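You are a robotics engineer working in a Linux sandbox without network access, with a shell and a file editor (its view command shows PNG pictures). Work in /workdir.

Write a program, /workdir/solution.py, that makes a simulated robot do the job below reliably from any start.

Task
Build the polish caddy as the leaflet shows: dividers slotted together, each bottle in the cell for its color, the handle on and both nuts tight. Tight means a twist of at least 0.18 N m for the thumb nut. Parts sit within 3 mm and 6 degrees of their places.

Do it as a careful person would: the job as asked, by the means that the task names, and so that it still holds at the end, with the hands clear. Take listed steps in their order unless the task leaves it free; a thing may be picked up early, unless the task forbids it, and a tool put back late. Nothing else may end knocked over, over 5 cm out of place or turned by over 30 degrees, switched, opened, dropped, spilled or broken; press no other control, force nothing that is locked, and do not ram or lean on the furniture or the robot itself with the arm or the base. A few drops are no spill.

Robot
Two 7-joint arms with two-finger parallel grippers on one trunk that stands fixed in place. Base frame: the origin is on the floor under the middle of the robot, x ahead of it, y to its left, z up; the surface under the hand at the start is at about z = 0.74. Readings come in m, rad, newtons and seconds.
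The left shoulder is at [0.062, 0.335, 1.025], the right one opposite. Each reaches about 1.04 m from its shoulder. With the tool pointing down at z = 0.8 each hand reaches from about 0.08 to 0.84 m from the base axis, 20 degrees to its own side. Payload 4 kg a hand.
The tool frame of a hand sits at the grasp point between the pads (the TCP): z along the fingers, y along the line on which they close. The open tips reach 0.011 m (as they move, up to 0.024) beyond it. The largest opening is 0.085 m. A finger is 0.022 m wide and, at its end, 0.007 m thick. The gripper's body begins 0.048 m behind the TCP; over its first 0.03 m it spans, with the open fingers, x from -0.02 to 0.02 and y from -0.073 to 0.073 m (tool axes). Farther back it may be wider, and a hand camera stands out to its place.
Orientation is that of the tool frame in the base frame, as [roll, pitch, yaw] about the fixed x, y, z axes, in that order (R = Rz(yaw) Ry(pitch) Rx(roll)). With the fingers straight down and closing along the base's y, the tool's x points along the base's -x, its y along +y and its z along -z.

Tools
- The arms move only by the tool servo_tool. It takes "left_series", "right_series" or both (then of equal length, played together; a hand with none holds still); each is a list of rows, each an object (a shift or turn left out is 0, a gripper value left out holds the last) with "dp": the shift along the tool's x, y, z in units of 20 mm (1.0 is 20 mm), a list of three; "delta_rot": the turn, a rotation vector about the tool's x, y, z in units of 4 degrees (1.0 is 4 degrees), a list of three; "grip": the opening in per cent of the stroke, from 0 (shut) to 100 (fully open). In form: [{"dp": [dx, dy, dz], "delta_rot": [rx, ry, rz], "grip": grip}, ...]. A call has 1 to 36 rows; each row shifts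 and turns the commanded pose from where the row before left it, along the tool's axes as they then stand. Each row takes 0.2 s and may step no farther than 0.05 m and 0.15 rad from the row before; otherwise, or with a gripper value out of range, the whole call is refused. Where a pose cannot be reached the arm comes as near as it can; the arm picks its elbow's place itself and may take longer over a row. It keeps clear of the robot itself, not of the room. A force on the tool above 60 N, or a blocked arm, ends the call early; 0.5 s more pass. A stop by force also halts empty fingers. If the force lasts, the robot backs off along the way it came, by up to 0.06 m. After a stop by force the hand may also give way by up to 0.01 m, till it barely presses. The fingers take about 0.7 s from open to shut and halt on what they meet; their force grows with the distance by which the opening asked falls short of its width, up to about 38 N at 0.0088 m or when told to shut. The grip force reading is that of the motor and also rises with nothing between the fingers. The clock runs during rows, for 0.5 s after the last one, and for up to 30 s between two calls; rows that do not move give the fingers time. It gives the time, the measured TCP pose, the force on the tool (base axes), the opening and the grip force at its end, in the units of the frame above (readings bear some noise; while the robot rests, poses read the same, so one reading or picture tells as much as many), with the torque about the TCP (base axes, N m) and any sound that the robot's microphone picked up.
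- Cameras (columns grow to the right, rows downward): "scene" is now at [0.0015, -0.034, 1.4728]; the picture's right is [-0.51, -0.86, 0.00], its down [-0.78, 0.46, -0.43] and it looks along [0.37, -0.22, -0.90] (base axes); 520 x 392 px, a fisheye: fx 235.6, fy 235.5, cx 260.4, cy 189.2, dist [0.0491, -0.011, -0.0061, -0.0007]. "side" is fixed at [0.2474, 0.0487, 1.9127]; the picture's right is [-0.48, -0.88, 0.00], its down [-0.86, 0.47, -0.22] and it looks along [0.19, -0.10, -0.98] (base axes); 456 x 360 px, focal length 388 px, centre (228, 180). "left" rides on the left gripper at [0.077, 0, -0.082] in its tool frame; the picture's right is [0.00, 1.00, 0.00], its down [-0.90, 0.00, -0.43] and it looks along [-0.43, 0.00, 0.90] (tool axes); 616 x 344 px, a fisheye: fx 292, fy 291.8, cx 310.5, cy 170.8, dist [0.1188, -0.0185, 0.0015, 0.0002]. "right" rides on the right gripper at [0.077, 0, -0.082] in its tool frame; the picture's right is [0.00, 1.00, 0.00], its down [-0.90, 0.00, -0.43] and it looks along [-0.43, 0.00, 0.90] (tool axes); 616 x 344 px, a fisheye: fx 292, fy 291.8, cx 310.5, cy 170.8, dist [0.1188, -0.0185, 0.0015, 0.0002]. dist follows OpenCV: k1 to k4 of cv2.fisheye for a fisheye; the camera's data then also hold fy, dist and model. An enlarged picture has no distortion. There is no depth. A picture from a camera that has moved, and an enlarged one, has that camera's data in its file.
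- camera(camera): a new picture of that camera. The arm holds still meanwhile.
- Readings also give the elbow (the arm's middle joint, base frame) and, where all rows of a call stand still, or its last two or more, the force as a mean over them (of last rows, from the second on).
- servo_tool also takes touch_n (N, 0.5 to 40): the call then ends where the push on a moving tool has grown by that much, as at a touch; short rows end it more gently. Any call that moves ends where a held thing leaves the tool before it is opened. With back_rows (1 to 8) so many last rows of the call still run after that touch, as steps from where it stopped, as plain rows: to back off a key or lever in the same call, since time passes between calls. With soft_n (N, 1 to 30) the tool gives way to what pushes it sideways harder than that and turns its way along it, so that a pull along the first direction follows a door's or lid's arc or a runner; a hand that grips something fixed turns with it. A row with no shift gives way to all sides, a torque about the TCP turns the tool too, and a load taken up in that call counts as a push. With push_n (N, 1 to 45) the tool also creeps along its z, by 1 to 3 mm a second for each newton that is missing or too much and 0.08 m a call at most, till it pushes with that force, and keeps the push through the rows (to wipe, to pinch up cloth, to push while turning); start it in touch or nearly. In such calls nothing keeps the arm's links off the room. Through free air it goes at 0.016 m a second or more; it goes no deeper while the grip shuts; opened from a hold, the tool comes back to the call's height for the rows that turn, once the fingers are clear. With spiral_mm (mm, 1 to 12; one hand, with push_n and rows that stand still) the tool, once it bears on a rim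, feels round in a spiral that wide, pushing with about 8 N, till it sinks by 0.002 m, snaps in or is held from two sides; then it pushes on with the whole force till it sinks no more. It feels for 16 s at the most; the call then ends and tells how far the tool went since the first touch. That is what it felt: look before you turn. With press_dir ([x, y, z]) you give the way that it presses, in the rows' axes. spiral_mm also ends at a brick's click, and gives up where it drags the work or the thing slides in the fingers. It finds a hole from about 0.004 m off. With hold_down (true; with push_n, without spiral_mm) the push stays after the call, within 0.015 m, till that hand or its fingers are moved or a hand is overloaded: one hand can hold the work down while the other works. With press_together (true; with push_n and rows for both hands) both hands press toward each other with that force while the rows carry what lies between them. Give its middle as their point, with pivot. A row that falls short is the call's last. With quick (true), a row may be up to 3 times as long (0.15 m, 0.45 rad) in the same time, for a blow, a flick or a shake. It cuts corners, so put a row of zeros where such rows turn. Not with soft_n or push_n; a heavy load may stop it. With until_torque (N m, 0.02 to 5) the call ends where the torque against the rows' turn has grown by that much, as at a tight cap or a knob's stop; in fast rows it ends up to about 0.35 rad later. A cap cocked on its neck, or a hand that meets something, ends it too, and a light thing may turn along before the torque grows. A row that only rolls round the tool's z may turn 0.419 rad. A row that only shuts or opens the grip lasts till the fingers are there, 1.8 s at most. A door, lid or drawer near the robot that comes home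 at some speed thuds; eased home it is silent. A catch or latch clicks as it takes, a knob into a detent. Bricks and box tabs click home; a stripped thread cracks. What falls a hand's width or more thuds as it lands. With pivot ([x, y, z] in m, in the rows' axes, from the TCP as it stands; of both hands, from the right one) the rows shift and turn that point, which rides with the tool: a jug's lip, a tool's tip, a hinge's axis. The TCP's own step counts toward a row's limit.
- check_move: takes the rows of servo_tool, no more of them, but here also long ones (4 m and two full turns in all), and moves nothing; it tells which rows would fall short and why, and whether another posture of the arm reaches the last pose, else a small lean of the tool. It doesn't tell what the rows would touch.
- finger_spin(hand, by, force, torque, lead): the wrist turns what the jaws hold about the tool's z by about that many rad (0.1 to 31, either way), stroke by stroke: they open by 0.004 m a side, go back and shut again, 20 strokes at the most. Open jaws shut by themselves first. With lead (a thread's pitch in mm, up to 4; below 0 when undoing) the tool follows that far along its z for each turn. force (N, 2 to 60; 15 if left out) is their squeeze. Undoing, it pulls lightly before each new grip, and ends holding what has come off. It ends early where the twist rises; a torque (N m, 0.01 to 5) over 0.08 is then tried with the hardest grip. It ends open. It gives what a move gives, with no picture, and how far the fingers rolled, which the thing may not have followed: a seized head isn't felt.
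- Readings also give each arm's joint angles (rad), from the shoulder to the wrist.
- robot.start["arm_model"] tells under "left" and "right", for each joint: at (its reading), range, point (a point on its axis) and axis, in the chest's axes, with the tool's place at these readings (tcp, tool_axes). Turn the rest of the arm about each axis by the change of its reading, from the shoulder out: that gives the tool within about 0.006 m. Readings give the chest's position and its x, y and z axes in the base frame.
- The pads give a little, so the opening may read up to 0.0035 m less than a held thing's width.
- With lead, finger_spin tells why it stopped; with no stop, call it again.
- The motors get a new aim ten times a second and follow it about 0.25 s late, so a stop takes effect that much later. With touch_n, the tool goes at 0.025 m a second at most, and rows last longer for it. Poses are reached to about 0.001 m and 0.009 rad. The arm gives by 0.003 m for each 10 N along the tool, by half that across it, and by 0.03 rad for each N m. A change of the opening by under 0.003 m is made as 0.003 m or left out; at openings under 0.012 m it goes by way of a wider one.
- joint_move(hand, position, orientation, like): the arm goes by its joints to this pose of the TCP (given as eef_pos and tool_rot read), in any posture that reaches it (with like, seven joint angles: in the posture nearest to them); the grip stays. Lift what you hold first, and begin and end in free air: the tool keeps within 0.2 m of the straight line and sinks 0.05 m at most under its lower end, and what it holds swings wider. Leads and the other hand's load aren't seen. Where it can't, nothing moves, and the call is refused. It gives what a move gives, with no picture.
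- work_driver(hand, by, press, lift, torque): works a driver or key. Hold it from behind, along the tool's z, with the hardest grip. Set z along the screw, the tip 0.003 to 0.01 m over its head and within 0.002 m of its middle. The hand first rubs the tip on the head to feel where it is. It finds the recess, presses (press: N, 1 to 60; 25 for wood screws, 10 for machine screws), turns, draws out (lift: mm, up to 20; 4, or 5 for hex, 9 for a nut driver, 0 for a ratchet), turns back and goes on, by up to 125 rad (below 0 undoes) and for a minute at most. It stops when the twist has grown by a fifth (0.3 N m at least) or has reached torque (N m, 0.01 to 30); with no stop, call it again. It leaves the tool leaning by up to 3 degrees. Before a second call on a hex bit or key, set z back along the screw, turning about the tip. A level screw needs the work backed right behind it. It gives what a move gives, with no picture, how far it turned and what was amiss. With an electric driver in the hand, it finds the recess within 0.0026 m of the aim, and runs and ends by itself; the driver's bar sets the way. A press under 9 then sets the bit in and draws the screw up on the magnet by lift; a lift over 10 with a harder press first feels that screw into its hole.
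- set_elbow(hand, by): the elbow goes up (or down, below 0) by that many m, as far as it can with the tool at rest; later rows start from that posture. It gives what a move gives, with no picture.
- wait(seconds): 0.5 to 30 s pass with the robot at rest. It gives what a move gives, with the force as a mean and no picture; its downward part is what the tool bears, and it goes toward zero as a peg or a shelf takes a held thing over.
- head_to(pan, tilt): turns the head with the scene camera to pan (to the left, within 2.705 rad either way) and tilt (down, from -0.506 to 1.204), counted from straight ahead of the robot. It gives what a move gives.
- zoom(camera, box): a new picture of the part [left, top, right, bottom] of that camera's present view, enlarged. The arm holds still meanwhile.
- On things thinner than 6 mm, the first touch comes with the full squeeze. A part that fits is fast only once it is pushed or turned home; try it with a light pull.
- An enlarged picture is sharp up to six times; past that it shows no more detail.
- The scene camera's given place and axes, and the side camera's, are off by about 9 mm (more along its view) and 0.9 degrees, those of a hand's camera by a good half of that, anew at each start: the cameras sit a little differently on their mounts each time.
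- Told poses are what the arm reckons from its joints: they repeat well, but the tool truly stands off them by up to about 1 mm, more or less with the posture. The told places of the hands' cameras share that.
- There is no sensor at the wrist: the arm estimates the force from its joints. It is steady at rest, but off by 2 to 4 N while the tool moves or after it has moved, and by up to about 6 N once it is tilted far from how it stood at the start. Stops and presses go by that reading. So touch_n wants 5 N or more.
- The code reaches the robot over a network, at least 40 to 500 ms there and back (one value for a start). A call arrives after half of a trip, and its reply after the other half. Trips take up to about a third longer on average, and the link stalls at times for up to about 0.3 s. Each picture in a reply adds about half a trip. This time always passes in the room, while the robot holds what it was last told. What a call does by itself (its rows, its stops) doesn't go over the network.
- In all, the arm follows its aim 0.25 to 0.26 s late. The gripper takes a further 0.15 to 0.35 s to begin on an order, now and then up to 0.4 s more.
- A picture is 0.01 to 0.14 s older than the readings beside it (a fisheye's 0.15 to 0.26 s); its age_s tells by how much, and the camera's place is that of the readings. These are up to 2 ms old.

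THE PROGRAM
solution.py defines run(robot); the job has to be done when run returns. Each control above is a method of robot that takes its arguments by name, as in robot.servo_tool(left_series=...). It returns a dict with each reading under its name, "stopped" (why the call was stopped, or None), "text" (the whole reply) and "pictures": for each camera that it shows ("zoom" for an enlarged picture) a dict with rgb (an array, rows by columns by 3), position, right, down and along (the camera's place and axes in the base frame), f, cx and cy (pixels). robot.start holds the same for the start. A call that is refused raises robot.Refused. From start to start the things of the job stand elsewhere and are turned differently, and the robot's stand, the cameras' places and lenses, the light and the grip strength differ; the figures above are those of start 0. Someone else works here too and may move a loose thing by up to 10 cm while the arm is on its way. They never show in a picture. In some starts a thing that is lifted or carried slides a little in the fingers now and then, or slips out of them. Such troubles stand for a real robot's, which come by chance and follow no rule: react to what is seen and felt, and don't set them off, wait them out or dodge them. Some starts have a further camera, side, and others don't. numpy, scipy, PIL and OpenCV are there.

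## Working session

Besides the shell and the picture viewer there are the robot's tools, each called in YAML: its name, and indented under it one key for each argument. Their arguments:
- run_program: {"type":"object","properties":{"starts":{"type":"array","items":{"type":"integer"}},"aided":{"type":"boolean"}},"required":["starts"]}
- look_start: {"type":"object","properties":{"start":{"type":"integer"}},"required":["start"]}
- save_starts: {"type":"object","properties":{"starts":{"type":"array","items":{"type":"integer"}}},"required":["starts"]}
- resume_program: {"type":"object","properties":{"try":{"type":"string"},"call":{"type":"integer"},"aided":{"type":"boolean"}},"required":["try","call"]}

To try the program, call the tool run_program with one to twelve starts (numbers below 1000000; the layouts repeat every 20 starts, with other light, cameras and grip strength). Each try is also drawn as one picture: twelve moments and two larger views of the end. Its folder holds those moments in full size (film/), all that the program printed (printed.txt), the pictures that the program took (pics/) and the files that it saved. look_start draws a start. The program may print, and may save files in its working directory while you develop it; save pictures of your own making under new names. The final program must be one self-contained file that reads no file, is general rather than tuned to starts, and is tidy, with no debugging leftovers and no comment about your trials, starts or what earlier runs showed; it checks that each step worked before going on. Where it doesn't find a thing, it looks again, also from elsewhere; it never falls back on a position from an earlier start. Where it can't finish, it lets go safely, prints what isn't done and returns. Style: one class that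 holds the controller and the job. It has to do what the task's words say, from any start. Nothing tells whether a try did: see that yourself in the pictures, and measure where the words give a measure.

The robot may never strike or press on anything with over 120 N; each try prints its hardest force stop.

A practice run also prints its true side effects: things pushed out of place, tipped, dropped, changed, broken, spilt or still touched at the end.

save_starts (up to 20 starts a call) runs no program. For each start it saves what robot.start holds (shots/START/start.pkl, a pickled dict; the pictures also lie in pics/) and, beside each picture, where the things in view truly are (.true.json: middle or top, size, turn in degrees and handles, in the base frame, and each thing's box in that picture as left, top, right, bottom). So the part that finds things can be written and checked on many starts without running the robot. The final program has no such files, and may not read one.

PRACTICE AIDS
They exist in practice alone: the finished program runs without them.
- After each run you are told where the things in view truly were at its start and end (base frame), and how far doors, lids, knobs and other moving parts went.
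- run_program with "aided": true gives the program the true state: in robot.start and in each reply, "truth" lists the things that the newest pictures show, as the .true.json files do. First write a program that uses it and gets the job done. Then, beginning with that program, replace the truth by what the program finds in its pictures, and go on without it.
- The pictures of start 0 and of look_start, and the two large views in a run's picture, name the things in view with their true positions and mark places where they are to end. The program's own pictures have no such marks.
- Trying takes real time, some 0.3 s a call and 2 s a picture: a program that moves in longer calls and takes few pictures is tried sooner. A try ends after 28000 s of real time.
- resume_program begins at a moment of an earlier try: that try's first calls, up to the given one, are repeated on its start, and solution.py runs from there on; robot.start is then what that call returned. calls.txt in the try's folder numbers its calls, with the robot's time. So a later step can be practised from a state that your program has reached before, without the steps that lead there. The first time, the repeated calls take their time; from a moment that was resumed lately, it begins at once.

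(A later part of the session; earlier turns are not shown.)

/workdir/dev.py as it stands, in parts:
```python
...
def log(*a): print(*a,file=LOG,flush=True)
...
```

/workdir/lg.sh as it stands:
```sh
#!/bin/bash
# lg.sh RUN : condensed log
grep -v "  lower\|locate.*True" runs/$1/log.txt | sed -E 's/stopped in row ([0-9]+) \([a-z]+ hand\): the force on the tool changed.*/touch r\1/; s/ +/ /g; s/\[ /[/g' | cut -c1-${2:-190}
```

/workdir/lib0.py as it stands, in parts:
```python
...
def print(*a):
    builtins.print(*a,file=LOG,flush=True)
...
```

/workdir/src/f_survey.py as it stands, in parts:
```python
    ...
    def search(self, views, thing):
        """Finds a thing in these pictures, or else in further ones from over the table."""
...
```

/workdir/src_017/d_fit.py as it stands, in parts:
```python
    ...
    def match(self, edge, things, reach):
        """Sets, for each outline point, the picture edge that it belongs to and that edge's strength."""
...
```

run_program:
  starts: [1,2,3,4,5,6,7,8,9,10,11,12]
  aided: true

```text
start 1: the program ran to its end; ended at 1880 s after 1395 calls; force stops 0; side effects: none; picture: runs/022_start1/film.png
truly, at the start (base frame, m): caddy base middle [0.522, -0.004, 0.759], turned -87.0 degrees; long divider middle [0.568, 0.318, 0.767], turned -89.0 degrees; short divider middle [0.517, 0.376, 0.767], turned -89.0 degrees; short divider middle [0.519, 0.26, 0.767], turned -89.0 degrees; short divider middle [0.467, 0.375, 0.767], turned -89.0 degrees; short divider middle [0.469, 0.259, 0.767], turned -89.0 degrees; gel polish bottle middle [0.405, -0.244, 0.778], turned 73.0 degrees; gel polish bottle middle [0.367, -0.05, 0.778], turned -153.0 degrees; gel polish bottle middle [0.424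, -0.177, 0.778], turned 131.0 degrees; gel polish bottle middle [0.695, -0.414, 0.778], turned 21.0 degrees; gel polish bottle middle [0.692, -0.143, 0.778], turned 77.0 degrees; gel polish bottle middle [0.55, -0.241, 0.778], turned -26.0 degrees; gel polish bottle middle [0.587, -0.391, 0.778], turned -70.0 degrees; gel polish bottle middle [0.627, -0.29, 0.778], turned 26.0 degrees; gel polish bottle middle [0.452, -0.346, 0.778], turned 67.0 degrees; gel polish bottle middle [0.368, 0.011, 0.778], turned -23.0 degrees
truly, at the end (base frame, m): caddy base middle [0.504, 0.001, 0.759], turned -95.0 degrees; long divider middle [0.504, 0.001, 0.773], turned -95.0 degrees; short divider middle [0.506, 0.021, 0.773], turned 176.0 degrees; short divider middle [0.509, 0.06, 0.773], turned -5.0 degrees; short divider middle [0.5, -0.059, 0.773], turned 175.0 degrees; short divider middle [0.503, -0.019, 0.773], turned -5.0 degrees; gel polish bottle middle [0.491, 0.082, 0.792], turned 86.0 degrees; gel polish bottle middle [0.487, 0.044, 0.792], turned -150.0 degrees; gel polish bottle middle [0.484, 0.001, 0.792], turned 143.0 degrees; gel polish bottle middle [0.48, -0.039, 0.792], turned 66.0 degrees; gel polish bottle middle [0.478, -0.078, 0.792], turned 107.0 degrees; gel polish bottle middle [0.53, 0.079, 0.792], turned 11.0 degrees; gel polish bottle middle [0.528, 0.04, 0.792], turned -15.0 degrees; gel polish bottle middle [0.524, -0.001, 0.792], turned 73.0 degrees; gel polish bottle middle [0.521, -0.041, 0.792], turned 131.0 degrees; gel polish bottle middle [0.517, -0.08, 0.792], turned -9.0 degrees
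Not done: nut 1.

start 2: the program ran to its end; ended at 2370 s after 1342 calls; force stops 0; side effects: none; picture: runs/022_start2/film.png
truly, at the start (base frame, m): caddy base middle [0.359, -0.133, 0.759], turned -97.0 degrees; long divider middle [0.46, 0.17, 0.767], turned -90.0 degrees; short divider middle [0.41, 0.228, 0.767], turned -90.0 degrees; short divider middle [0.41, 0.112, 0.767], turned -90.0 degrees; short divider middle [0.36, 0.228, 0.767], turned -90.0 degrees; short divider middle [0.36, 0.112, 0.767], turned -90.0 degrees; gel polish bottle middle [0.377, -0.456, 0.778], turned 22.0 degrees; gel polish bottle middle [0.478, -0.248, 0.778], turned -65.0 degrees; gel polish bottle middle [0.451, -0.52, 0.778], turned 174.0 degrees; gel polish bottle middle [0.297, -0.647, 0.778], turned 43.0 degrees; gel polish bottle middle [0.473, -0.314, 0.778], turned -45.0 degrees; gel polish bottle middle [0.278, -0.497, 0.778], turned -143.0 degrees; gel polish bottle middle [0.532, -0.417, 0.778], turned 118.0 degrees; gel polish bottle middle [0.277, -0.372, 0.778], turned -129.0 degrees; gel polish bottle middle [0.376, -0.582, 0.778], turned 97.0 degrees; gel polish bottle middle [0.464, -0.407, 0.778], turned -44.0 degrees
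truly, at the end (base frame, m): caddy base middle [0.362, -0.132, 0.759], turned -97.0 degrees; long divider middle [0.361, -0.132, 0.773], turned -97.0 degrees; short divider middle [0.364, -0.112, 0.773], turned -7.0 degrees; short divider middle [0.369, -0.072, 0.773], turned 173.0 degrees; short divider middle [0.354, -0.191, 0.773], turned 173.0 degrees; short divider middle [0.359, -0.151, 0.773], turned 173.0 degrees; gel polish bottle middle [0.352, -0.05, 0.792], turned 58.0 degrees; gel polish bottle middle [0.348, -0.09, 0.792], turned -39.0 degrees; gel polish bottle middle [0.342, -0.131, 0.792], turned -128.0 degrees; gel polish bottle middle [0.337, -0.169, 0.792], turned 128.0 degrees; gel polish bottle middle [0.333, -0.21, 0.792], turned -8.0 degrees; gel polish bottle middle [0.39, -0.056, 0.792], turned -73.0 degrees; gel polish bottle middle [0.386, -0.094, 0.792], turned -178.0 degrees; gel polish bottle middle [0.382, -0.134, 0.792], turned 171.0 degrees; gel polish bottle middle [0.376, -0.174, 0.792], turned -174.0 degrees; gel polish bottle middle [0.373, -0.213, 0.792], turned 20.0 degrees
The caddy is built.

start 3: the program ran to its end; ended at 518 s after 417 calls; force stops 0; side effects: none; picture: runs/022_start3/film.png
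truly, at the start (base frame, m): caddy base middle [0.539, -0.127, 0.759], turned -89.0 degrees; long divider middle [0.499, 0.21, 0.767], turned -73.0 degrees; short divider middle [0.434, 0.251, 0.767], turned -73.0 degrees; short divider middle [0.468, 0.14, 0.767], turned -73.0 degrees; short divider middle [0.386, 0.237, 0.767], turned -73.0 degrees; short divider middle [0.42, 0.126, 0.767], turned -73.0 degrees; gel polish bottle middle [0.528, -0.495, 0.778], turned -150.0 degrees; gel polish bottle middle [0.365, -0.568, 0.778], turned 171.0 degrees; gel polish bottle middle [0.429, -0.548, 0.778], turned -21.0 degrees; gel polish bottle middle [0.71, -0.261, 0.778], turned 116.0 degrees; gel polish bottle middle [0.413, -0.378, 0.778], turned -107.0 degrees; gel polish bottle middle [0.38, -0.315, 0.778], turned 146.0 degrees; gel polish bottle middle [0.582, -0.356, 0.778], turned 3.0 degrees; gel polish bottle middle [0.766, -0.295, 0.778], turned 95.0 degrees; gel polish bottle middle [0.616, -0.514, 0.778], turned 53.0 degrees; gel polish bottle middle [0.38, 0.004, 0.778], turned 117.0 degrees
truly, at the end (base frame, m): caddy base middle [0.539, -0.127, 0.759], turned -89.0 degrees; long divider middle [0.539, -0.128, 0.773], turned -89.0 degrees; short divider middle [0.539, -0.107, 0.773], turned 2.0 degrees; short divider middle [0.538, -0.067, 0.773], turned 1.0 degrees; short divider middle [0.385, 0.232, 0.767], turned -73.0 degrees; short divider middle [0.54, -0.148, 0.773], turned -179.0 degrees; gel polish bottle middle [0.528, -0.495, 0.778], turned -150.0 degrees; gel polish bottle middle [0.365, -0.568, 0.778], turned 171.0 degrees; gel polish bottle middle [0.429, -0.548, 0.778], turned -21.0 degrees; gel polish bottle middle [0.71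, -0.261, 0.778], turned 116.0 degrees; gel polish bottle middle [0.413, -0.378, 0.778], turned -107.0 degrees; gel polish bottle middle [0.38, -0.315, 0.778], turned 146.0 degrees; gel polish bottle middle [0.582, -0.356, 0.778], turned 3.0 degrees; gel polish bottle middle [0.766, -0.295, 0.778], turned 95.0 degrees; gel polish bottle middle [0.616, -0.514, 0.778], turned 53.0 degrees; gel polish bottle middle [0.38, 0.004, 0.778], turned 117.0 degrees
Stopped: the short divider 4 is not to be found.
Not done: short divider 4, pink bottle, purple bottle, blue bottle, white bottle, black bottle, red bottle, orange bottle, yellow bottle, green bottle, teal bottle, handle, nut 1, nut 2.

start 4: the program ran to its end; ended at 1804 s after 1242 calls; force stops 0; side effects: none; picture: runs/022_start4/film.png
truly, at the start (base frame, m): caddy base middle [0.584, -0.019, 0.759], turned 94.0 degrees; long divider middle [0.604, 0.298, 0.767], turned -81.0 degrees; short divider middle [0.546, 0.348, 0.767], turned -81.0 degrees; short divider middle [0.563, 0.233, 0.767], turned -81.0 degrees; short divider middle [0.496, 0.34, 0.767], turned -81.0 degrees; short divider middle [0.514, 0.226, 0.767], turned -81.0 degrees; gel polish bottle middle [0.577, -0.535, 0.778], turned -70.0 degrees; gel polish bottle middle [0.695, -0.226, 0.778], turned 66.0 degrees; gel polish bottle middle [0.485, -0.412, 0.778], turned 79.0 degrees; gel polish bottle middle [0.462, -0.028, 0.778], turned -126.0 degrees; gel polish bottle middle [0.417, -0.366, 0.778], turned -117.0 degrees; gel polish bottle middle [0.636, -0.396, 0.778], turned -39.0 degrees; gel polish bottle middle [0.456, -0.088, 0.778], turned 69.0 degrees; gel polish bottle middle [0.492, -0.328,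 0.778], turned -33.0 degrees; gel polish bottle middle [0.488, -0.259, 0.778], turned 172.0 degrees; gel polish bottle middle [0.389, -0.011, 0.778], turned 110.0 degrees
truly, at the end (base frame, m): caddy base middle [0.584, -0.018, 0.759], turned 94.0 degrees; long divider middle [0.584, -0.018, 0.773], turned -86.0 degrees; short divider middle [0.586, -0.038, 0.773], turned 4.0 degrees; short divider middle [0.589, -0.078, 0.773], turned 4.0 degrees; short divider middle [0.58, 0.042, 0.773], turned 5.0 degrees; short divider middle [0.583, 0.002, 0.773], turned 4.0 degrees; gel polish bottle middle [0.609, -0.097, 0.792], turned -36.0 degrees; gel polish bottle middle [0.607, -0.058, 0.792], turned 103.0 degrees; gel polish bottle middle [0.605, -0.017, 0.792], turned 135.0 degrees; gel polish bottle middle [0.6, 0.024, 0.792], turned -121.0 degrees; gel polish bottle middle [0.598, 0.063, 0.792], turned -60.0 degrees; gel polish bottle middle [0.571, -0.1, 0.792], turned -9.0 degrees; gel polish bottle middle [0.567, -0.06, 0.792], turned 98.0 degrees; gel polish bottle middle [0.563, -0.021, 0.792], turned 32.0 degrees; gel polish bottle middle [0.561, 0.02, 0.792], turned -123.0 degrees; gel polish bottle middle [0.558, 0.06, 0.792], turned 94.0 degrees
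The caddy is built.

start 5: the program ran to its end; ended at 1866 s after 1252 calls; force stops 0; side effects: none; picture: runs/022_start5/film.png
truly, at the start (base frame, m): caddy base middle [0.414, 0.01, 0.759], turned -91.0 degrees; long divider middle [0.51, 0.35, 0.767], turned -93.0 degrees; short divider middle [0.463, 0.41, 0.767], turned -93.0 degrees; short divider middle [0.458, 0.294, 0.767], turned -93.0 degrees; short divider middle [0.413, 0.413, 0.767], turned -93.0 degrees; short divider middle [0.408, 0.297, 0.767], turned -93.0 degrees; gel polish bottle middle [0.455, -0.384, 0.778], turned -53.0 degrees; gel polish bottle middle [0.338, -0.353, 0.778], turned -1.0 degrees; gel polish bottle middle [0.433, -0.228, 0.778], turned 178.0 degrees; gel polish bottle middle [0.267, -0.166, 0.778], turned -89.0 degrees; gel polish bottle middle [0.266, -0.426, 0.778], turned -61.0 degrees; gel polish bottle middle [0.409, -0.454, 0.778], turned -114.0 degrees; gel polish bottle middle [0.302, -0.49, 0.778], turned 125.0 degrees; gel polish bottle middle [0.356, -0.249, 0.778], turned -94.0 degrees; gel polish bottle middle [0.316, -0.095, 0.778], turned 107.0 degrees; gel polish bottle middle [0.578, -0.239, 0.778], turned -174.0 degrees
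truly, at the end (base frame, m): caddy base middle [0.414, 0.01, 0.759], turned -91.0 degrees; long divider middle [0.414, 0.01, 0.773], turned 89.0 degrees; short divider middle [0.414, 0.031, 0.773], turned 179.0 degrees; short divider middle [0.414, 0.07, 0.773], turned -1.0 degrees; short divider middle [0.413, -0.049, 0.773], turned 180.0 degrees; short divider middle [0.414, -0.01, 0.773], turned -1.0 degrees; gel polish bottle middle [0.395, 0.09, 0.792], turned -14.0 degrees; gel polish bottle middle [0.395, 0.049, 0.792], turned 52.0 degrees; gel polish bottle middle [0.394, 0.008, 0.792], turned -160.0 degrees; gel polish bottle middle [0.394, -0.031, 0.792], turned -83.0 degrees; gel polish bottle middle [0.393, -0.07, 0.792], turned 105.0 degrees; gel polish bottle middle [0.434, 0.09, 0.792], turned -42.0 degrees; gel polish bottle middle [0.435, 0.049, 0.792], turned -136.0 degrees; gel polish bottle middle [0.434, 0.01, 0.792], turned -55.0 degrees; gel polish bottle middle [0.433, -0.03, 0.792], turned 127.0 degrees; gel polish bottle middle [0.434, -0.069, 0.792], turned -124.0 degrees
Stopped: the nut 1 does not go into its place.
Not done: nut 1, nut 2.

start 6: the program ran to its end; ended at 1980 s after 1488 calls; force stops 0; side effects: none; picture: runs/022_start6/film.png
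truly, at the start (base frame, m): caddy base middle [0.624, -0.059, 0.759], turned 88.0 degrees; long divider middle [0.704, 0.343, 0.767], turned -88.0 degrees; short divider middle [0.652, 0.399, 0.767], turned -88.0 degrees; short divider middle [0.657, 0.283, 0.767], turned -88.0 degrees; short divider middle [0.602, 0.397, 0.767], turned -88.0 degrees; short divider middle [0.607, 0.281, 0.767], turned -88.0 degrees; gel polish bottle middle [0.66, -0.323, 0.778], turned -35.0 degrees; gel polish bottle middle [0.758, -0.276, 0.778], turned -166.0 degrees; gel polish bottle middle [0.583, -0.43, 0.778], turned 152.0 degrees; gel polish bottle middle [0.532, -0.26, 0.778], turned -178.0 degrees; gel polish bottle middle [0.511, -0.005, 0.778], turned 111.0 degrees; gel polish bottle middle [0.76, -0.432, 0.778], turned -70.0 degrees; gel polish bottle middle [0.863, -0.099, 0.778], turned -149.0 degrees; gel polish bottle middle [0.468, -0.108, 0.778], turned -14.0 degrees; gel polish bottle middle [0.515, -0.476, 0.778], turned 84.0 degrees; gel polish bottle middle [0.449, -0.463, 0.778], turned -137.0 degrees
truly, at the end (base frame, m): caddy base middle [0.627, -0.091, 0.759], turned 87.0 degrees; long divider middle [0.627, -0.091, 0.773], turned -93.0 degrees; short divider middle [0.626, -0.11, 0.773], turned 177.0 degrees; short divider middle [0.623, -0.15, 0.773], turned -3.0 degrees; short divider middle [0.63, -0.031, 0.773], turned 177.0 degrees; short divider middle [0.628, -0.071, 0.773], turned -3.0 degrees; gel polish bottle middle [0.642, -0.171, 0.792], turned -28.0 degrees; gel polish bottle middle [0.645, -0.132, 0.792], turned -123.0 degrees; gel polish bottle middle [0.647, -0.09, 0.792], turned 109.0 degrees; gel polish bottle middle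 [0.65, -0.05, 0.792], turned -147.0 degrees; gel polish bottle middle [0.652, -0.01, 0.792], turned -164.0 degrees; gel polish bottle middle [0.602, -0.168, 0.792], turned -54.0 degrees; gel polish bottle middle [0.606, -0.13, 0.792], turned 107.0 degrees; gel polish bottle middle [0.607, -0.089, 0.792], turned 13.0 degrees; gel polish bottle middle [0.611, -0.049, 0.792], turned 162.0 degrees; gel polish bottle middle [0.612, -0.009, 0.792], turned -58.0 degrees
Not done: nut 1.

start 7: the program ran to its end; ended at 2570 s after 1564 calls; force stops 0; side effects: none; picture: runs/022_start7/film.png
truly, at the start (base frame, m): caddy base middle [0.471, 0.056, 0.759], turned 83.0 degrees; long divider middle [0.501, 0.371, 0.767], turned -92.0 degrees; short divider middle [0.453, 0.431, 0.767], turned -92.0 degrees; short divider middle [0.449, 0.315, 0.767], turned -92.0 degrees; short divider middle [0.403, 0.432, 0.767], turned -92.0 degrees; short divider middle [0.399, 0.317, 0.767], turned -92.0 degrees; gel polish bottle middle [0.414, -0.307, 0.778], turned 134.0 degrees; gel polish bottle middle [0.48, -0.335, 0.778], turned 166.0 degrees; gel polish bottle middle [0.488, -0.226, 0.778], turned -107.0 degrees; gel polish bottle middle [0.314, -0.411, 0.778], turned -63.0 degrees; gel polish bottle middle [0.387, -0.388, 0.778], turned -164.0 degrees; gel polish bottle middle [0.346, -0.188, 0.778], turned 95.0 degrees; gel polish bottle middle [0.562, -0.474, 0.778], turned -146.0 degrees; gel polish bottle middle [0.634, -0.208, 0.778], turned 21.0 degrees; gel polish bottle middle [0.406, -0.473, 0.778], turned 148.0 degrees; gel polish bottle middle [0.352, -0.247, 0.778], turned 81.0 degrees
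truly, at the end (base frame, m): caddy base middle [0.393, 0.046, 0.759], turned 112.0 degrees; long divider middle [0.393, 0.047, 0.773], turned 112.0 degrees; short divider middle [0.401, 0.028, 0.773], turned -158.0 degrees; short divider middle [0.416, -0.01, 0.773], turned 22.0 degrees; short divider middle [0.371, 0.102, 0.773], turned -158.0 degrees; short divider middle [0.386, 0.065, 0.773], turned 22.0 degrees; gel polish bottle middle [0.443, -0.02, 0.792], turned 180.0 degrees; gel polish bottle middle [0.429, 0.017, 0.792], turned -128.0 degrees; gel polish bottle middle [0.413, 0.055, 0.792], turned 33.0 degrees; gel polish bottle middle [0.397, 0.092, 0.792], turned 19.0 degrees; gel polish bottle middle [0.384, 0.129, 0.792], turned -97.0 degrees; gel polish bottle middle [0.406, -0.036, 0.792], turned 120.0 degrees; gel polish bottle middle [0.39, 0.003, 0.792], turned -50.0 degrees; gel polish bottle middle [0.376, 0.041, 0.792], turned 97.0 degrees; gel polish bottle middle [0.361, 0.079, 0.792], turned -105.0 degrees; gel polish bottle middle [0.346, 0.115, 0.792], turned 147.0 degrees
Not done: nut 1, nut 2.

start 8: the program ran to its end; ended at 2233 s after 1577 calls; force stops 0; side effects: none; picture: runs/022_start8/film.png
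truly, at the start (base frame, m): caddy base middle [0.58, -0.028, 0.759], turned -94.0 degrees; long divider middle [0.587, 0.384, 0.767], turned -54.0 degrees; short divider middle [0.513, 0.401, 0.767], turned -54.0 degrees; short divider middle [0.582, 0.308, 0.767], turned -54.0 degrees; short divider middle [0.472, 0.371, 0.767], turned -54.0 degrees; short divider middle [0.541, 0.278, 0.767], turned -54.0 degrees; gel polish bottle middle [0.482, -0.228, 0.778], turned 36.0 degrees; gel polish bottle middle [0.483, -0.067, 0.778], turned -117.0 degrees; gel polish bottle middle [0.496, -0.385, 0.778], turned 144.0 degrees; gel polish bottle middle [0.521, -0.488, 0.778], turned -87.0 degrees; gel polish bottle middle [0.658, -0.266, 0.778], turned 100.0 degrees; gel polish bottle middle [0.371, -0.188, 0.778], turned -120.0 degrees; gel polish bottle middle [0.714, -0.249, 0.778], turned 68.0 degrees; gel polish bottle middle [0.564, -0.308, 0.778], turned 23.0 degrees; gel polish bottle middle [0.444, -0.481, 0.778], turned -113.0 degrees; gel polish bottle middle [0.738, -0.432, 0.778], turned 70.0 degrees
truly, at the end (base frame, m): caddy base middle [0.596, -0.049, 0.759], turned -100.0 degrees; long divider middle [0.596, -0.049, 0.773], turned -100.0 degrees; short divider middle [0.599, -0.029, 0.773], turned -9.0 degrees; short divider middle [0.606, 0.011, 0.773], turned -9.0 degrees; short divider middle [0.586, -0.108, 0.773], turned -10.0 degrees; short divider middle [0.592, -0.069, 0.773], turned -10.0 degrees; gel polish bottle middle [0.589, 0.033, 0.792], turned 37.0 degrees; gel polish bottle middle [0.582, -0.005, 0.792], turned -131.0 degrees; gel polish bottle middle [0.576, -0.047, 0.792], turned -170.0 degrees; gel polish bottle middle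 [0.569, -0.087, 0.792], turned -40.0 degrees; gel polish bottle middle [0.563, -0.125, 0.792], turned 124.0 degrees; gel polish bottle middle [0.629, 0.027, 0.792], turned -99.0 degrees; gel polish bottle middle [0.622, -0.013, 0.792], turned 107.0 degrees; gel polish bottle middle [0.616, -0.053, 0.792], turned 63.0 degrees; gel polish bottle middle [0.609, -0.092, 0.792], turned -42.0 degrees; gel polish bottle middle [0.602, -0.13, 0.792], turned 119.0 degrees
Not done: nut 2.

start 9: the program ran to its end; ended at 2125 s after 1287 calls; force stops 0; side effects: none; picture: runs/022_start9/film.png
truly, at the start (base frame, m): caddy base middle [0.471, -0.166, 0.759], turned -88.0 degrees; long divider middle [0.424, 0.189, 0.767], turned -97.0 degrees; short divider middle [0.382, 0.253, 0.767], turned -97.0 degrees; short divider middle [0.367, 0.138, 0.767], turned -97.0 degrees; short divider middle [0.332, 0.259, 0.767], turned -97.0 degrees; short divider middle [0.318, 0.144, 0.767], turned -97.0 degrees; gel polish bottle middle [0.33, -0.527, 0.778], turned -98.0 degrees; gel polish bottle middle [0.485, -0.61, 0.778], turned -130.0 degrees; gel polish bottle middle [0.733, -0.207, 0.778], turned 111.0 degrees; gel polish bottle middle [0.523, -0.405, 0.778], turned 18.0 degrees; gel polish bottle middle [0.445, -0.494, 0.778], turned 2.0 degrees; gel polish bottle middle [0.315, -0.3, 0.778], turned -14.0 degrees; gel polish bottle middle [0.375, -0.268, 0.778], turned -44.0 degrees; gel polish bottle middle [0.395, -0.389, 0.778], turned 131.0 degrees; gel polish bottle middle [0.305, -0.638, 0.778], turned 67.0 degrees; gel polish bottle middle [0.58, -0.523, 0.778], turned 90.0 degrees
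truly, at the end (base frame, m): caddy base middle [0.466, -0.171, 0.759], turned -88.0 degrees; long divider middle [0.466, -0.171, 0.773], turned -88.0 degrees; short divider middle [0.466, -0.151, 0.773], turned -178.0 degrees; short divider middle [0.464, -0.111, 0.773], turned -178.0 degrees; short divider middle [0.468, -0.231, 0.773], turned -178.0 degrees; short divider middle [0.467, -0.191, 0.773], turned -178.0 degrees; gel polish bottle middle [0.444, -0.091, 0.792], turned -36.0 degrees; gel polish bottle middle [0.445, -0.132, 0.792], turned -54.0 degrees; gel polish bottle middle [0.447, -0.172, 0.792], turned 143.0 degrees; gel polish bottle middle [0.448, -0.212, 0.792], turned 79.0 degrees; gel polish bottle middle [0.447, -0.251, 0.792], turned 73.0 degrees; gel polish bottle middle [0.484, -0.091, 0.792], turned 11.0 degrees; gel polish bottle middle [0.485, -0.13, 0.792], turned 0.0 degrees; gel polish bottle middle [0.486, -0.172, 0.792], turned -156.0 degrees; gel polish bottle middle [0.487, -0.21, 0.792], turned 180.0 degrees; gel polish bottle middle [0.49, -0.251, 0.792], turned 176.0 degrees
The caddy is built.

start 10: the program ran to its end; ended at 1807 s after 1328 calls; force stops 0; side effects: none; picture: runs/022_start10/film.png
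truly, at the start (base frame, m): caddy base middle [0.527, -0.141, 0.759], turned -93.0 degrees; long divider middle [0.567, 0.234, 0.767], turned -67.0 degrees; short divider middle [0.498, 0.268, 0.767], turned -67.0 degrees; short divider middle [0.543, 0.161, 0.767], turned -67.0 degrees; short divider middle [0.452, 0.249, 0.767], turned -67.0 degrees; short divider middle [0.497, 0.142, 0.767], turned -67.0 degrees; gel polish bottle middle [0.619, -0.43, 0.778], turned -90.0 degrees; gel polish bottle middle [0.625, -0.491, 0.778], turned -113.0 degrees; gel polish bottle middle [0.576, -0.673, 0.778], turned 145.0 degrees; gel polish bottle middle [0.377, -0.5, 0.778], turned 26.0 degrees; gel polish bottle middle [0.657, -0.368, 0.778], turned 83.0 degrees; gel polish bottle middle [0.524, -0.509, 0.778], turned 81.0 degrees; gel polish bottle middle [0.73, -0.228, 0.778], turned 43.0 degrees; gel polish bottle middle [0.4, -0.329, 0.778], turned -38.0 degrees; gel polish bottle middle [0.444, -0.477, 0.778], turned -82.0 degrees; gel polish bottle middle [0.412, -0.148, 0.778], turned 46.0 degrees
truly, at the end (base frame, m): caddy base middle [0.528, -0.138, 0.759], turned -93.0 degrees; long divider middle [0.528, -0.138, 0.773], turned -93.0 degrees; short divider middle [0.529, -0.118, 0.773], turned -3.0 degrees; short divider middle [0.531, -0.078, 0.773], turned -3.0 degrees; short divider middle [0.525, -0.197, 0.773], turned 177.0 degrees; short divider middle [0.527, -0.158, 0.773], turned 177.0 degrees; gel polish bottle middle [0.512, -0.057, 0.792], turned -49.0 degrees; gel polish bottle middle [0.51, -0.095, 0.792], turned -59.0 degrees; gel polish bottle middle [0.508, -0.137, 0.792], turned -137.0 degrees; gel polish bottle middle [0.505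, -0.176, 0.792], turned 92.0 degrees; gel polish bottle middle [0.503, -0.215, 0.792], turned 121.0 degrees; gel polish bottle middle [0.552, -0.059, 0.792], turned 128.0 degrees; gel polish bottle middle [0.55, -0.099, 0.792], turned 88.0 degrees; gel polish bottle middle [0.547, -0.14, 0.792], turned 14.0 degrees; gel polish bottle middle [0.546, -0.179, 0.792], turned 2.0 degrees; gel polish bottle middle [0.543, -0.219, 0.792], turned 69.0 degrees
The caddy is built.

start 11: the program ran to its end; ended at 2635 s after 1693 calls; force stops 1, the hardest at 62 N; side effects: none; picture: runs/022_start11/film.png
truly, at the start (base frame, m): caddy base middle [0.55, 0.059, 0.759], turned -96.0 degrees; long divider middle [0.631, 0.421, 0.767], turned -83.0 degrees; short divider middle [0.574, 0.473, 0.767], turned -83.0 degrees; short divider middle [0.588, 0.357, 0.767], turned -83.0 degrees; short divider middle [0.525, 0.467, 0.767], turned -83.0 degrees; short divider middle [0.538, 0.352, 0.767], turned -83.0 degrees; gel polish bottle middle [0.413, -0.026, 0.778], turned -151.0 degrees; gel polish bottle middle [0.803, -0.168, 0.778], turned 96.0 degrees; gel polish bottle middle [0.487, -0.263, 0.778], turned -30.0 degrees; gel polish bottle middle [0.725, -0.18, 0.778], turned 137.0 degrees; gel polish bottle middle [0.511, -0.354, 0.778], turned -13.0 degrees; gel polish bottle middle [0.399, -0.09, 0.778], turned 79.0 degrees; gel polish bottle middle [0.685, -0.324, 0.778], turned -123.0 degrees; gel polish bottle middle [0.413, -0.249, 0.778], turned 121.0 degrees; gel polish bottle middle [0.539, -0.152, 0.778], turned -176.0 degrees; gel polish bottle middle [0.566, -0.244, 0.778], turned -115.0 degrees
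truly, at the end (base frame, m): caddy base middle [0.52, 0.072, 0.759], turned -99.0 degrees; long divider middle [0.52, 0.072, 0.773], turned 81.0 degrees; short divider middle [0.523, 0.092, 0.773], turned 171.0 degrees; short divider middle [0.529, 0.131, 0.773], turned -9.0 degrees; short divider middle [0.511, 0.012, 0.773], turned 171.0 degrees; short divider middle [0.517, 0.052, 0.773], turned -9.0 degrees; gel polish bottle middle [0.512, 0.154, 0.792], turned -131.0 degrees; gel polish bottle middle [0.505, 0.114, 0.792], turned 121.0 degrees; gel polish bottle middle [0.501, 0.074, 0.792], turned 1.0 degrees; gel polish bottle middle [0.494, 0.036, 0.792], turned 165.0 degrees; gel polish bottle middle [0.487, -0.002, 0.792], turned 30.0 degrees; gel polish bottle middle [0.552, 0.147, 0.792], turned 104.0 degrees; gel polish bottle middle [0.545, 0.108, 0.792], turned -66.0 degrees; gel polish bottle middle [0.539, 0.068, 0.792], turned 154.0 degrees; gel polish bottle middle [0.533, 0.03, 0.792], turned -137.0 degrees; gel polish bottle middle [0.529, -0.01, 0.792], turned -81.0 degrees
Not done: nut 1.

start 12: the program ran to its end; ended at 1808 s after 1410 calls; force stops 0; side effects: none; picture: runs/022_start12/film.png
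truly, at the start (base frame, m): caddy base middle [0.399, -0.163, 0.759], turned -98.0 degrees; long divider middle [0.422, 0.225, 0.767], turned -75.0 degrees; short divider middle [0.359, 0.269, 0.767], turned -75.0 degrees; short divider middle [0.389, 0.156, 0.767], turned -75.0 degrees; short divider middle [0.311, 0.256, 0.767], turned -75.0 degrees; short divider middle [0.34, 0.144, 0.767], turned -75.0 degrees; gel polish bottle middle [0.301, -0.512, 0.778], turned -38.0 degrees; gel polish bottle middle [0.284, -0.314, 0.778], turned -113.0 degrees; gel polish bottle middle [0.329, -0.381, 0.778], turned 153.0 degrees; gel polish bottle middle [0.345, -0.455, 0.778], turned 95.0 degrees; gel polish bottle middle [0.393, -0.618, 0.778], turned -71.0 degrees; gel polish bottle middle [0.368, -0.528, 0.778], turned 178.0 degrees; gel polish bottle middle [0.285, -0.157, 0.778], turned 44.0 degrees; gel polish bottle middle [0.566, -0.403, 0.778], turned -32.0 degrees; gel polish bottle middle [0.267, -0.625, 0.778], turned -28.0 degrees; gel polish bottle middle [0.257, -0.426, 0.778], turned 131.0 degrees
truly, at the end (base frame, m): caddy base middle [0.399, -0.163, 0.759], turned -98.0 degrees; long divider middle [0.399, -0.163, 0.773], turned -98.0 degrees; short divider middle [0.402, -0.143, 0.773], turned -8.0 degrees; short divider middle [0.408, -0.104, 0.773], turned -8.0 degrees; short divider middle [0.391, -0.223, 0.773], turned 171.0 degrees; short divider middle [0.396, -0.183, 0.773], turned 172.0 degrees; gel polish bottle middle [0.39, -0.082, 0.792], turned 25.0 degrees; gel polish bottle middle [0.385, -0.122, 0.792], turned -89.0 degrees; gel polish bottle middle [0.379, -0.162, 0.792], turned -154.0 degrees; gel polish bottle middle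 [0.374, -0.201, 0.792], turned 154.0 degrees; gel polish bottle middle [0.368, -0.238, 0.792], turned -84.0 degrees; gel polish bottle middle [0.431, -0.089, 0.792], turned -110.0 degrees; gel polish bottle middle [0.425, -0.127, 0.792], turned 61.0 degrees; gel polish bottle middle [0.419, -0.167, 0.792], turned 23.0 degrees; gel polish bottle middle [0.412, -0.206, 0.792], turned 83.0 degrees; gel polish bottle middle [0.406, -0.245, 0.792], turned 79.0 degrees
The caddy is built.
```

```bash
cd /workdir; cat > ev.py <<'EOF'
import sys,re,glob
# ev.py RUN [starts] : anomalies only
run=sys.argv[1]; fs=[f'runs/{run}_start{i}/log.txt' for i in sys.argv[2:]] or sorted(glob.glob(f'runs/{run}_start*/log.txt'),key=lambda f:int(re.search(r'start(\d+)',f)[1]))
for f in fs:
    out=[]; part=''; last=None; surveyed=False
    def add(s):
        global last
        if part!=last: out.append(f'|{part}:'); last=part
        out.append(s)
    for l in open(f):
        l=l.strip()
        if l.startswith('SURVEY'): surveyed=True
        if m:=re.match(r'PLAN #(\d+) t\d+ (.*) at .*?\) (\w)',l):
            p=m[2].replace(' bottle','').replace('short divider ','s').replace(' divider','').replace(' ','')
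            if p==part: add('again'+m[3].upper()+m[1])
            part=p
            if 'stop' in l: add('relay')
        elif m:=re.match(r'\[(\d+)\].*confirm (.*) False ([\d.]+)',l): add(f'c!{m[2].split()[0]}[{m[1]}]{m[3]}')
        elif m:=re.match(r'\[(\d+)\].*gauge FAIL base ([\d.]+).*body ([\d.]+)',l): add(f'g![{m[1]}]{m[2]}/{m[3]}')
        elif m:=re.match(r'#\d+ insert False height (.*)',l): add(f'ins!{float(m[1]):.0f}')
        elif 'pick False' in l: add('pick!')
        elif 'sits False' in l: add('sits!')
        elif 'screw False' in l: add('screw!')
        elif m:=re.match(r'locate (.*) (True|False)',l):
            if surveyed or m[2]=='False': add(f'loc{"+" if m[2]=="True" else "!"}{m[1].split()[0]}')
        elif l.startswith('calibrate False'): add('cal!')
        elif l.startswith('TRAVEL') and 'False' in l: add('travel!')
        elif 'left the tool' in l: add('DROP'+l.split()[0])
        elif 'thud' in l or 'crack' in l: add('SOUND'+l.split()[0])
        elif l.startswith('#') and 'stopped' in l and 'changed' not in l: add('STOP'+l.split()[0])
        elif 'Traceback' in l: add('CRASH')
        elif l.startswith('END'): out.append('END '+' '.join(x[:5] for x in l.split()[1:4]))
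    s=' '.join(out); s=re.sub(r'( \S+)\1+',lambda m:m[1]+'*%d'%(len(m[0])//len(m[1])),s)
    print(re.search(r'start(\d+)',f)[1],s[:900])
EOF
python3 ev.py 022
```

```text
1 |nut1: DROP#933 g![111]0.10/0.00 g![112]0.08/0.00 g![113]0.10/0.00 screw! g![114]0.13/0.00 sits! c!base[115]0.15 loc+base |nut2: DROP#1358 END 1880. 1395 2156.
2 END 2370. 1342 2584.
3 |s1: ins!24*3 againL180 ins!24 |s2: ins!23 ins!24 |s4: pick! DROP#389 travel! c!handle's[51]0.38 c!short[52]0.44 c!pink[53]0.09 c!purple[54]0.15 c!blue[55]0.22 c!green[56]0.19 c!teal[57]0.00 loc!handle's loc!short*6 END 517.6 417 673.6
4 |s3: ins!25*3 againL278 END 1804. 1242 2068.
5 |long: ins!21 |nut1: ins!16 ins!17*2 againL863 ins!17*3 againL919 ins!17*3 againL975 ins!17*2 ins!16 againL1032 ins!24 ins!17*2 againL1080 ins!16*3 againL1137 ins!16*2 ins!17 againL1193 ins!16*3 END 1865. 1252 1994.
6 |s3: ins!24 ins!25 |handle: ins!11 |nut1: DROP#1006 g![119]0.15/0.00 g![120]0.12/0.00 g![121]0.12/0.00 screw! g![122]0.10/0.00 sits! c!base[123]0.13 loc+base END 1980. 1488 2216.
7 |s2: ins!24 |s3: ins!24 |nut1: g![119]0.38/0.47 screw! |nut2: ins!15 DROP#1544 STOP#1553 g![133]0.06/0.45 sits! END 2569. 1564 3030.
8 |long: ins!27 |s2: ins!20 |s4: ins!25 ins!20 |handle: ins!16 |nut1: ins!14 |nut2: DROP#1307 g![137]0.02/0.00 g![138]0.03/0.00 g![139]0.03/0.00 screw! g![140]0.03/0.00 sits! END 2233. 1577 2556.
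9 |nut2: g![123]0.25/0.21 END 2124. 1287 2387.
10 |s2: ins!25 |s3: ins!24*3 againR298 |s4: ins!24*3 againR420 END 1806. 1328 2178.
11 |s4: ins!19 |nut1: STOP#1044 STOP#1047 STOP#1050 g![116]0.36/0.00 g![117]0.09/0.00 g![118]0.12/0.00 g![119]0.12/0.00 g![120]0.12/0.00 screw! g![121]0.09/0.00 sits! c!base[122]0.09 loc+base END 2634. 1693 2785.
12 |s3: ins!22*2 ins!23 againR278 |s4: ins!22 |black: c!black[75]0.44 loc!black pick! againR576 c!black[78]0.42 loc!black pick! againR592 c!black[81]0.42 loc!black pick! againR608 c!black[84]0.42 loc!black pick! againR624 c!black[87]0.41 loc!black pick! againR640 c!black[90]0.41 loc!black pick! againR656 |nut2: c!nut[145]0.44 loc+nut END 1807. 1410 2109.
```

```bash
cd /workdir; sh() { ./lg.sh 022_start$1 220 | sed -n "/PLAN.*nut $2/,\$p" | sed -E 's/ None ?/ /g; s/; the commanded.*//' | cut -c1-200 | head -$3; }; sh 1 1 16; echo; sh 6 1 14; echo; sh 11 1 16; echo; grep -h twist runs/022_start{2,4,9,10,12}/log.txt | awk '{printf "%s(%s) ",$2,$4}'
```

```text
PLAN #768 t960 nut 1 at (392.5,103.6,-0.0,-15.2) right lean 15 effort 5.0 
 [103] #773 confirm nut 1 True 0.63/147 moved [0.78 -0.67 -0.21]
 [104] #776 confirm nut 1 True 0.61/143 moved [-0.02 -0.6 -0.35]
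 #779 pick True 0.0264
 [105] #786 gauge ok base 0.84/478 [-1.13 -0.6 0.21 -0.03] body 0.56/85 [0.28 -0.18 -0.45 0. -0. 0. ] rel [2.79 -0.52 53.45 -0.17 -0.07 -0.08]
 [106] #793 gauge ok base 0.82/542 [-0.2 -0.16 0.18 0.01] body 0.57/53 [-0.6 0.09 -0.53 -0.01 -0.01 0. ] rel [0.06 0.57 22.81 0.15 0.07 -0.1 ]
 #797 t1006 right z52.8 hd-78 w26.4 F[-1.2, -1.2, 1.1] T[0.19, -0.21, 0.16] touch r3
 #798 t1007 right z52.8 hd-78 w26.4 F[-1.2, -1.1, 0.3] T[0.2, -0.27, 0.14] touch r2
 #798 insert True height 6.9
 [107] #806 gauge ok base 0.83/549 [0.4 0.33 0.12 0.05] body 0.67/61 [0.38 0.11 0.56 -0.29 0.33 -0.01] rel [-0.09 -0.31 6.59 -0.23 0.34 -0.06]
 [108] #834 gauge ok base 0.83/565 [-0.49 0.55 0.2 0.05] body 0.68/60 [-0.18 0.35 0.83 -0.27 0.18 -0. ] rel [0.18 -0.44 5.05 -0.21 0.18 -0.05]
 [109] #862 gauge ok base 0.81/651 [-0.69 0.63 0.44 0.22] body 0.67/57 [-0.24 0.81 1.36 -0.3 0.2 -0.05] rel [0.24 -0.53 3.52 -0.24 0.24 -0.27]
 [110] #890 gauge ok base 0.83/563 [-0.12 0.19 0.21 0.08] body 0.73/55 [0.01 -0.01 1.17 -0.3 0.33 0.02] rel [0.06 -0.44 1.88 -0.27 0.34 -0.06]
 twist 0.07 counted 0.96 grip 0.0 36.8
 TRUTH 921 caddy base [0.523, 0.0, 0.759] -87.0 0
 TRUTH 921 short divider [0.522, 0.02, 0.773] -177.0 0

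PLAN #824 t1010 nut 1 at (544.2,281.8,-0.0,19.8) left lean 15 effort 4.8 
 [111] #829 confirm nut 1 True 0.60/147 moved [-1.34 0.28 1. ]
 [112] #832 confirm nut 1 True 0.54/144 moved [-0.04 -0.09 0.83]
 #835 pick True 0.0269
 [113] #842 gauge ok base 0.71/553 [-0.59 0.99 0.48 -0.21] body 0.58/79 [0.24 0.26 -1.15 -0.02 -0.01 0. ] rel [1.74 -1.19 53.58 -0.39 0.16 -0.07]
 [114] #849 gauge ok base 0.77/587 [-0.03 0.24 0.55 -0.07] body 0.60/60 [-0.71 0.1 0.04 0.01 0.01 -0. ] rel [-0.43 -0.33 21.74 -0.2 -0.24 0.03]
 #853 t1047 left z52.3 hd68 w26.9 F[0.4, -0.1, 2.7] T[0.06, 0.13, 0.17] touch r3
 #854 t1048 left z52.3 hd68 w26.9 F[-0.1, -0.6, 2.7] T[0.12, 0.07, 0.15] touch r1
 #854 insert True height 6.6
 [115] #862 gauge ok base 0.78/586 [-0.05 0.82 0.35 0.06] body 0.79/77 [-0.2 1.1 0.22 -0.02 0.02 0.06] rel [0.19 0.21 6.05 -0.07 0.03 -0. ]
 [116] #890 gauge ok base 0.77/490 [-0.07 0.07 0.12 0.12] body 0.77/74 [0.03 0.63 0.07 -0.11 -0.24 0.02] rel [0.23 0.32 4.54 -0.17 -0.24 -0.1 ]
 [117] #918 gauge ok base 0.77/495 [0.07 0.42 0.15 0.04] body 0.75/70 [0.02 0.83 0.01 -0.1 -0.17 0.07] rel [0.14 0.33 2.87 -0.14 -0.16 0.03]
 [118] #946 gauge ok base 0.78/508 [-0.37 0.23 0.18 0.11] body 0.73/69 [-0.34 0.77 0.06 -0.14 -0.23 0.02] rel [0.19 0.42 1.31 -0.2 -0.23 -0.09]
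 twist 0.03 counted 0.96 grip 36.6 0.1

PLAN #789 t1235 nut 1 at (439.1,238.7,-0.0,9.7) left lean 15 effort 5.3 
 [106] #794 confirm nut 1 True 0.47/148 moved [0.02 -0.23 0.04]
 [107] #797 confirm nut 1 True 0.62/144 moved [0.65 0.06 0.17]
 #800 pick True 0.0268
 [108] #807 gauge ok base 0.79/629 [-0.08 -1.69 0.21 -0.07] body 0.50/57 [-0.22 -0.05 0.95 0.01 -0. -0. ] rel [-1.14 2.03 52.24 0.27 0.24 -0. ]
 [109] #814 gauge ok base 0.79/451 [-0.05 -0.07 0.11 0.13] body 0.49/51 [-0.82 0.02 -0.44 0. 0.01 -0. ] rel [-1.05 -0.29 22.74 -0.07 -0.35 -0.21]
 #818 t1285 left z52.6 hd-116 w26.8 F[-0.5, 0.5, 1.7] T[-0.21, -0.27, -0.05] touch r3
 #819 insert True height 5.5
 [110] #827 gauge ok base 0.79/372 [0.23 0.33 -0.01 -0.11] body 0.65/58 [0.37 0.17 0.17 -0.07 -0.01 0.03] rel [0.19 0.05 6.44 -0.08 0.01 0.14]
 [111] #855 gauge ok base 0.77/380 [-0.21 0.11 -0.02 0.03] body 0.73/57 [0.23 0.05 0.37 0.1 0.03 -0.03] rel [0.5 -0.05 5.65 0.08 0.05 -0.06]
 [112] #883 gauge ok base 0.76/373 [0.05 -0.12 -0.05 0.04] body 0.71/56 [0.04 0.07 0.11 0.03 -0.13 0.06] rel [0.01 0.07 4.43 0.02 -0.11 0.02]
 [113] #911 gauge ok base 0.77/357 [0.16 0.22 -0.15 0.02] body 0.68/54 [0.19 0.22 0.1 -0.09 -0.07 0.04] rel [0.14 -0.09 3.55 -0.1 -0.06 0.02]
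 [114] #939 gauge ok base 0.78/388 [-0.23 -0.06 0.1 0.05] body 0.71/54 [0. -0.22 0.51 -0.09 -0.02 0.05] rel [0.24 -0.2 2.68 -0.11 -0. 0. ]
 [115] #967 gauge ok base 0.77/369 [0.04 0.2 -0.04 -0.06] body 0.70/52 [-0.01 -0.03 0.17 -0.05 -0.1 0.06] rel [-0.02 -0.08 1.51 -0.07 -0.09 0.12]
 twist 0.02 counted 1.17 grip 23.3 0.0
 twist -0.02 counted 1.00 grip 24.3 0.0

0.01(1.06) 0.04(0.86) -0.05(0.67) 0.12(0.47) 0.23(0.28) 0.28(0.08) -0.03(0.96) 0.12(0.67) 0.19(0.38) 0.18(0.08) 0.14(-0.21) 0.17(-0.50) 0.19(-0.79) 0.18(-1.08) 0.31(-1.37) 0.27(-1.67) 0.02(0.96) 0.09(0.69) 0.34(0.43) 0.30(0.17) 0.11(0.96) 0.33(0.69) 0.39(0.43) 0.05(1.00) 0.04(0.75) 0.32(0.50) 0.25(0.25) -0.02(1.07) 0.02(0.83) 0.02(0.60) 0.20(0.36) 0.15(0.12) 0.20(-0.11) 0.20(-0.35) 0.25(-0.58) 0.26(-0.82) -0.03(0.94) -0.06(0.67) 0.36(0.39) 0.38(0.11) 0.08(0.94) 0.21(0.67) 0.42(0.39) 0.03(1.00) 0.14(0.75) 0.27(0.50) 0.19(0.25) 0.20(-0.00) 0.22(-0.25) 0.25(-0.50) 0.03(0.94) 0.21(0.67) 0.26(0.39) 
```

```bash
cd /workdir; python3 - <<'EOF'
import cv2,glob,numpy as np
def g(s,n): return cv2.imread(glob.glob(f'runs/022_start{s}/{n:03d}_*.jpg')[0])[:,:1560]
cv2.imwrite('v/t.jpg',np.vstack([g(1,110),g(1,111)]))
EOF
```

```text
(no output)
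```

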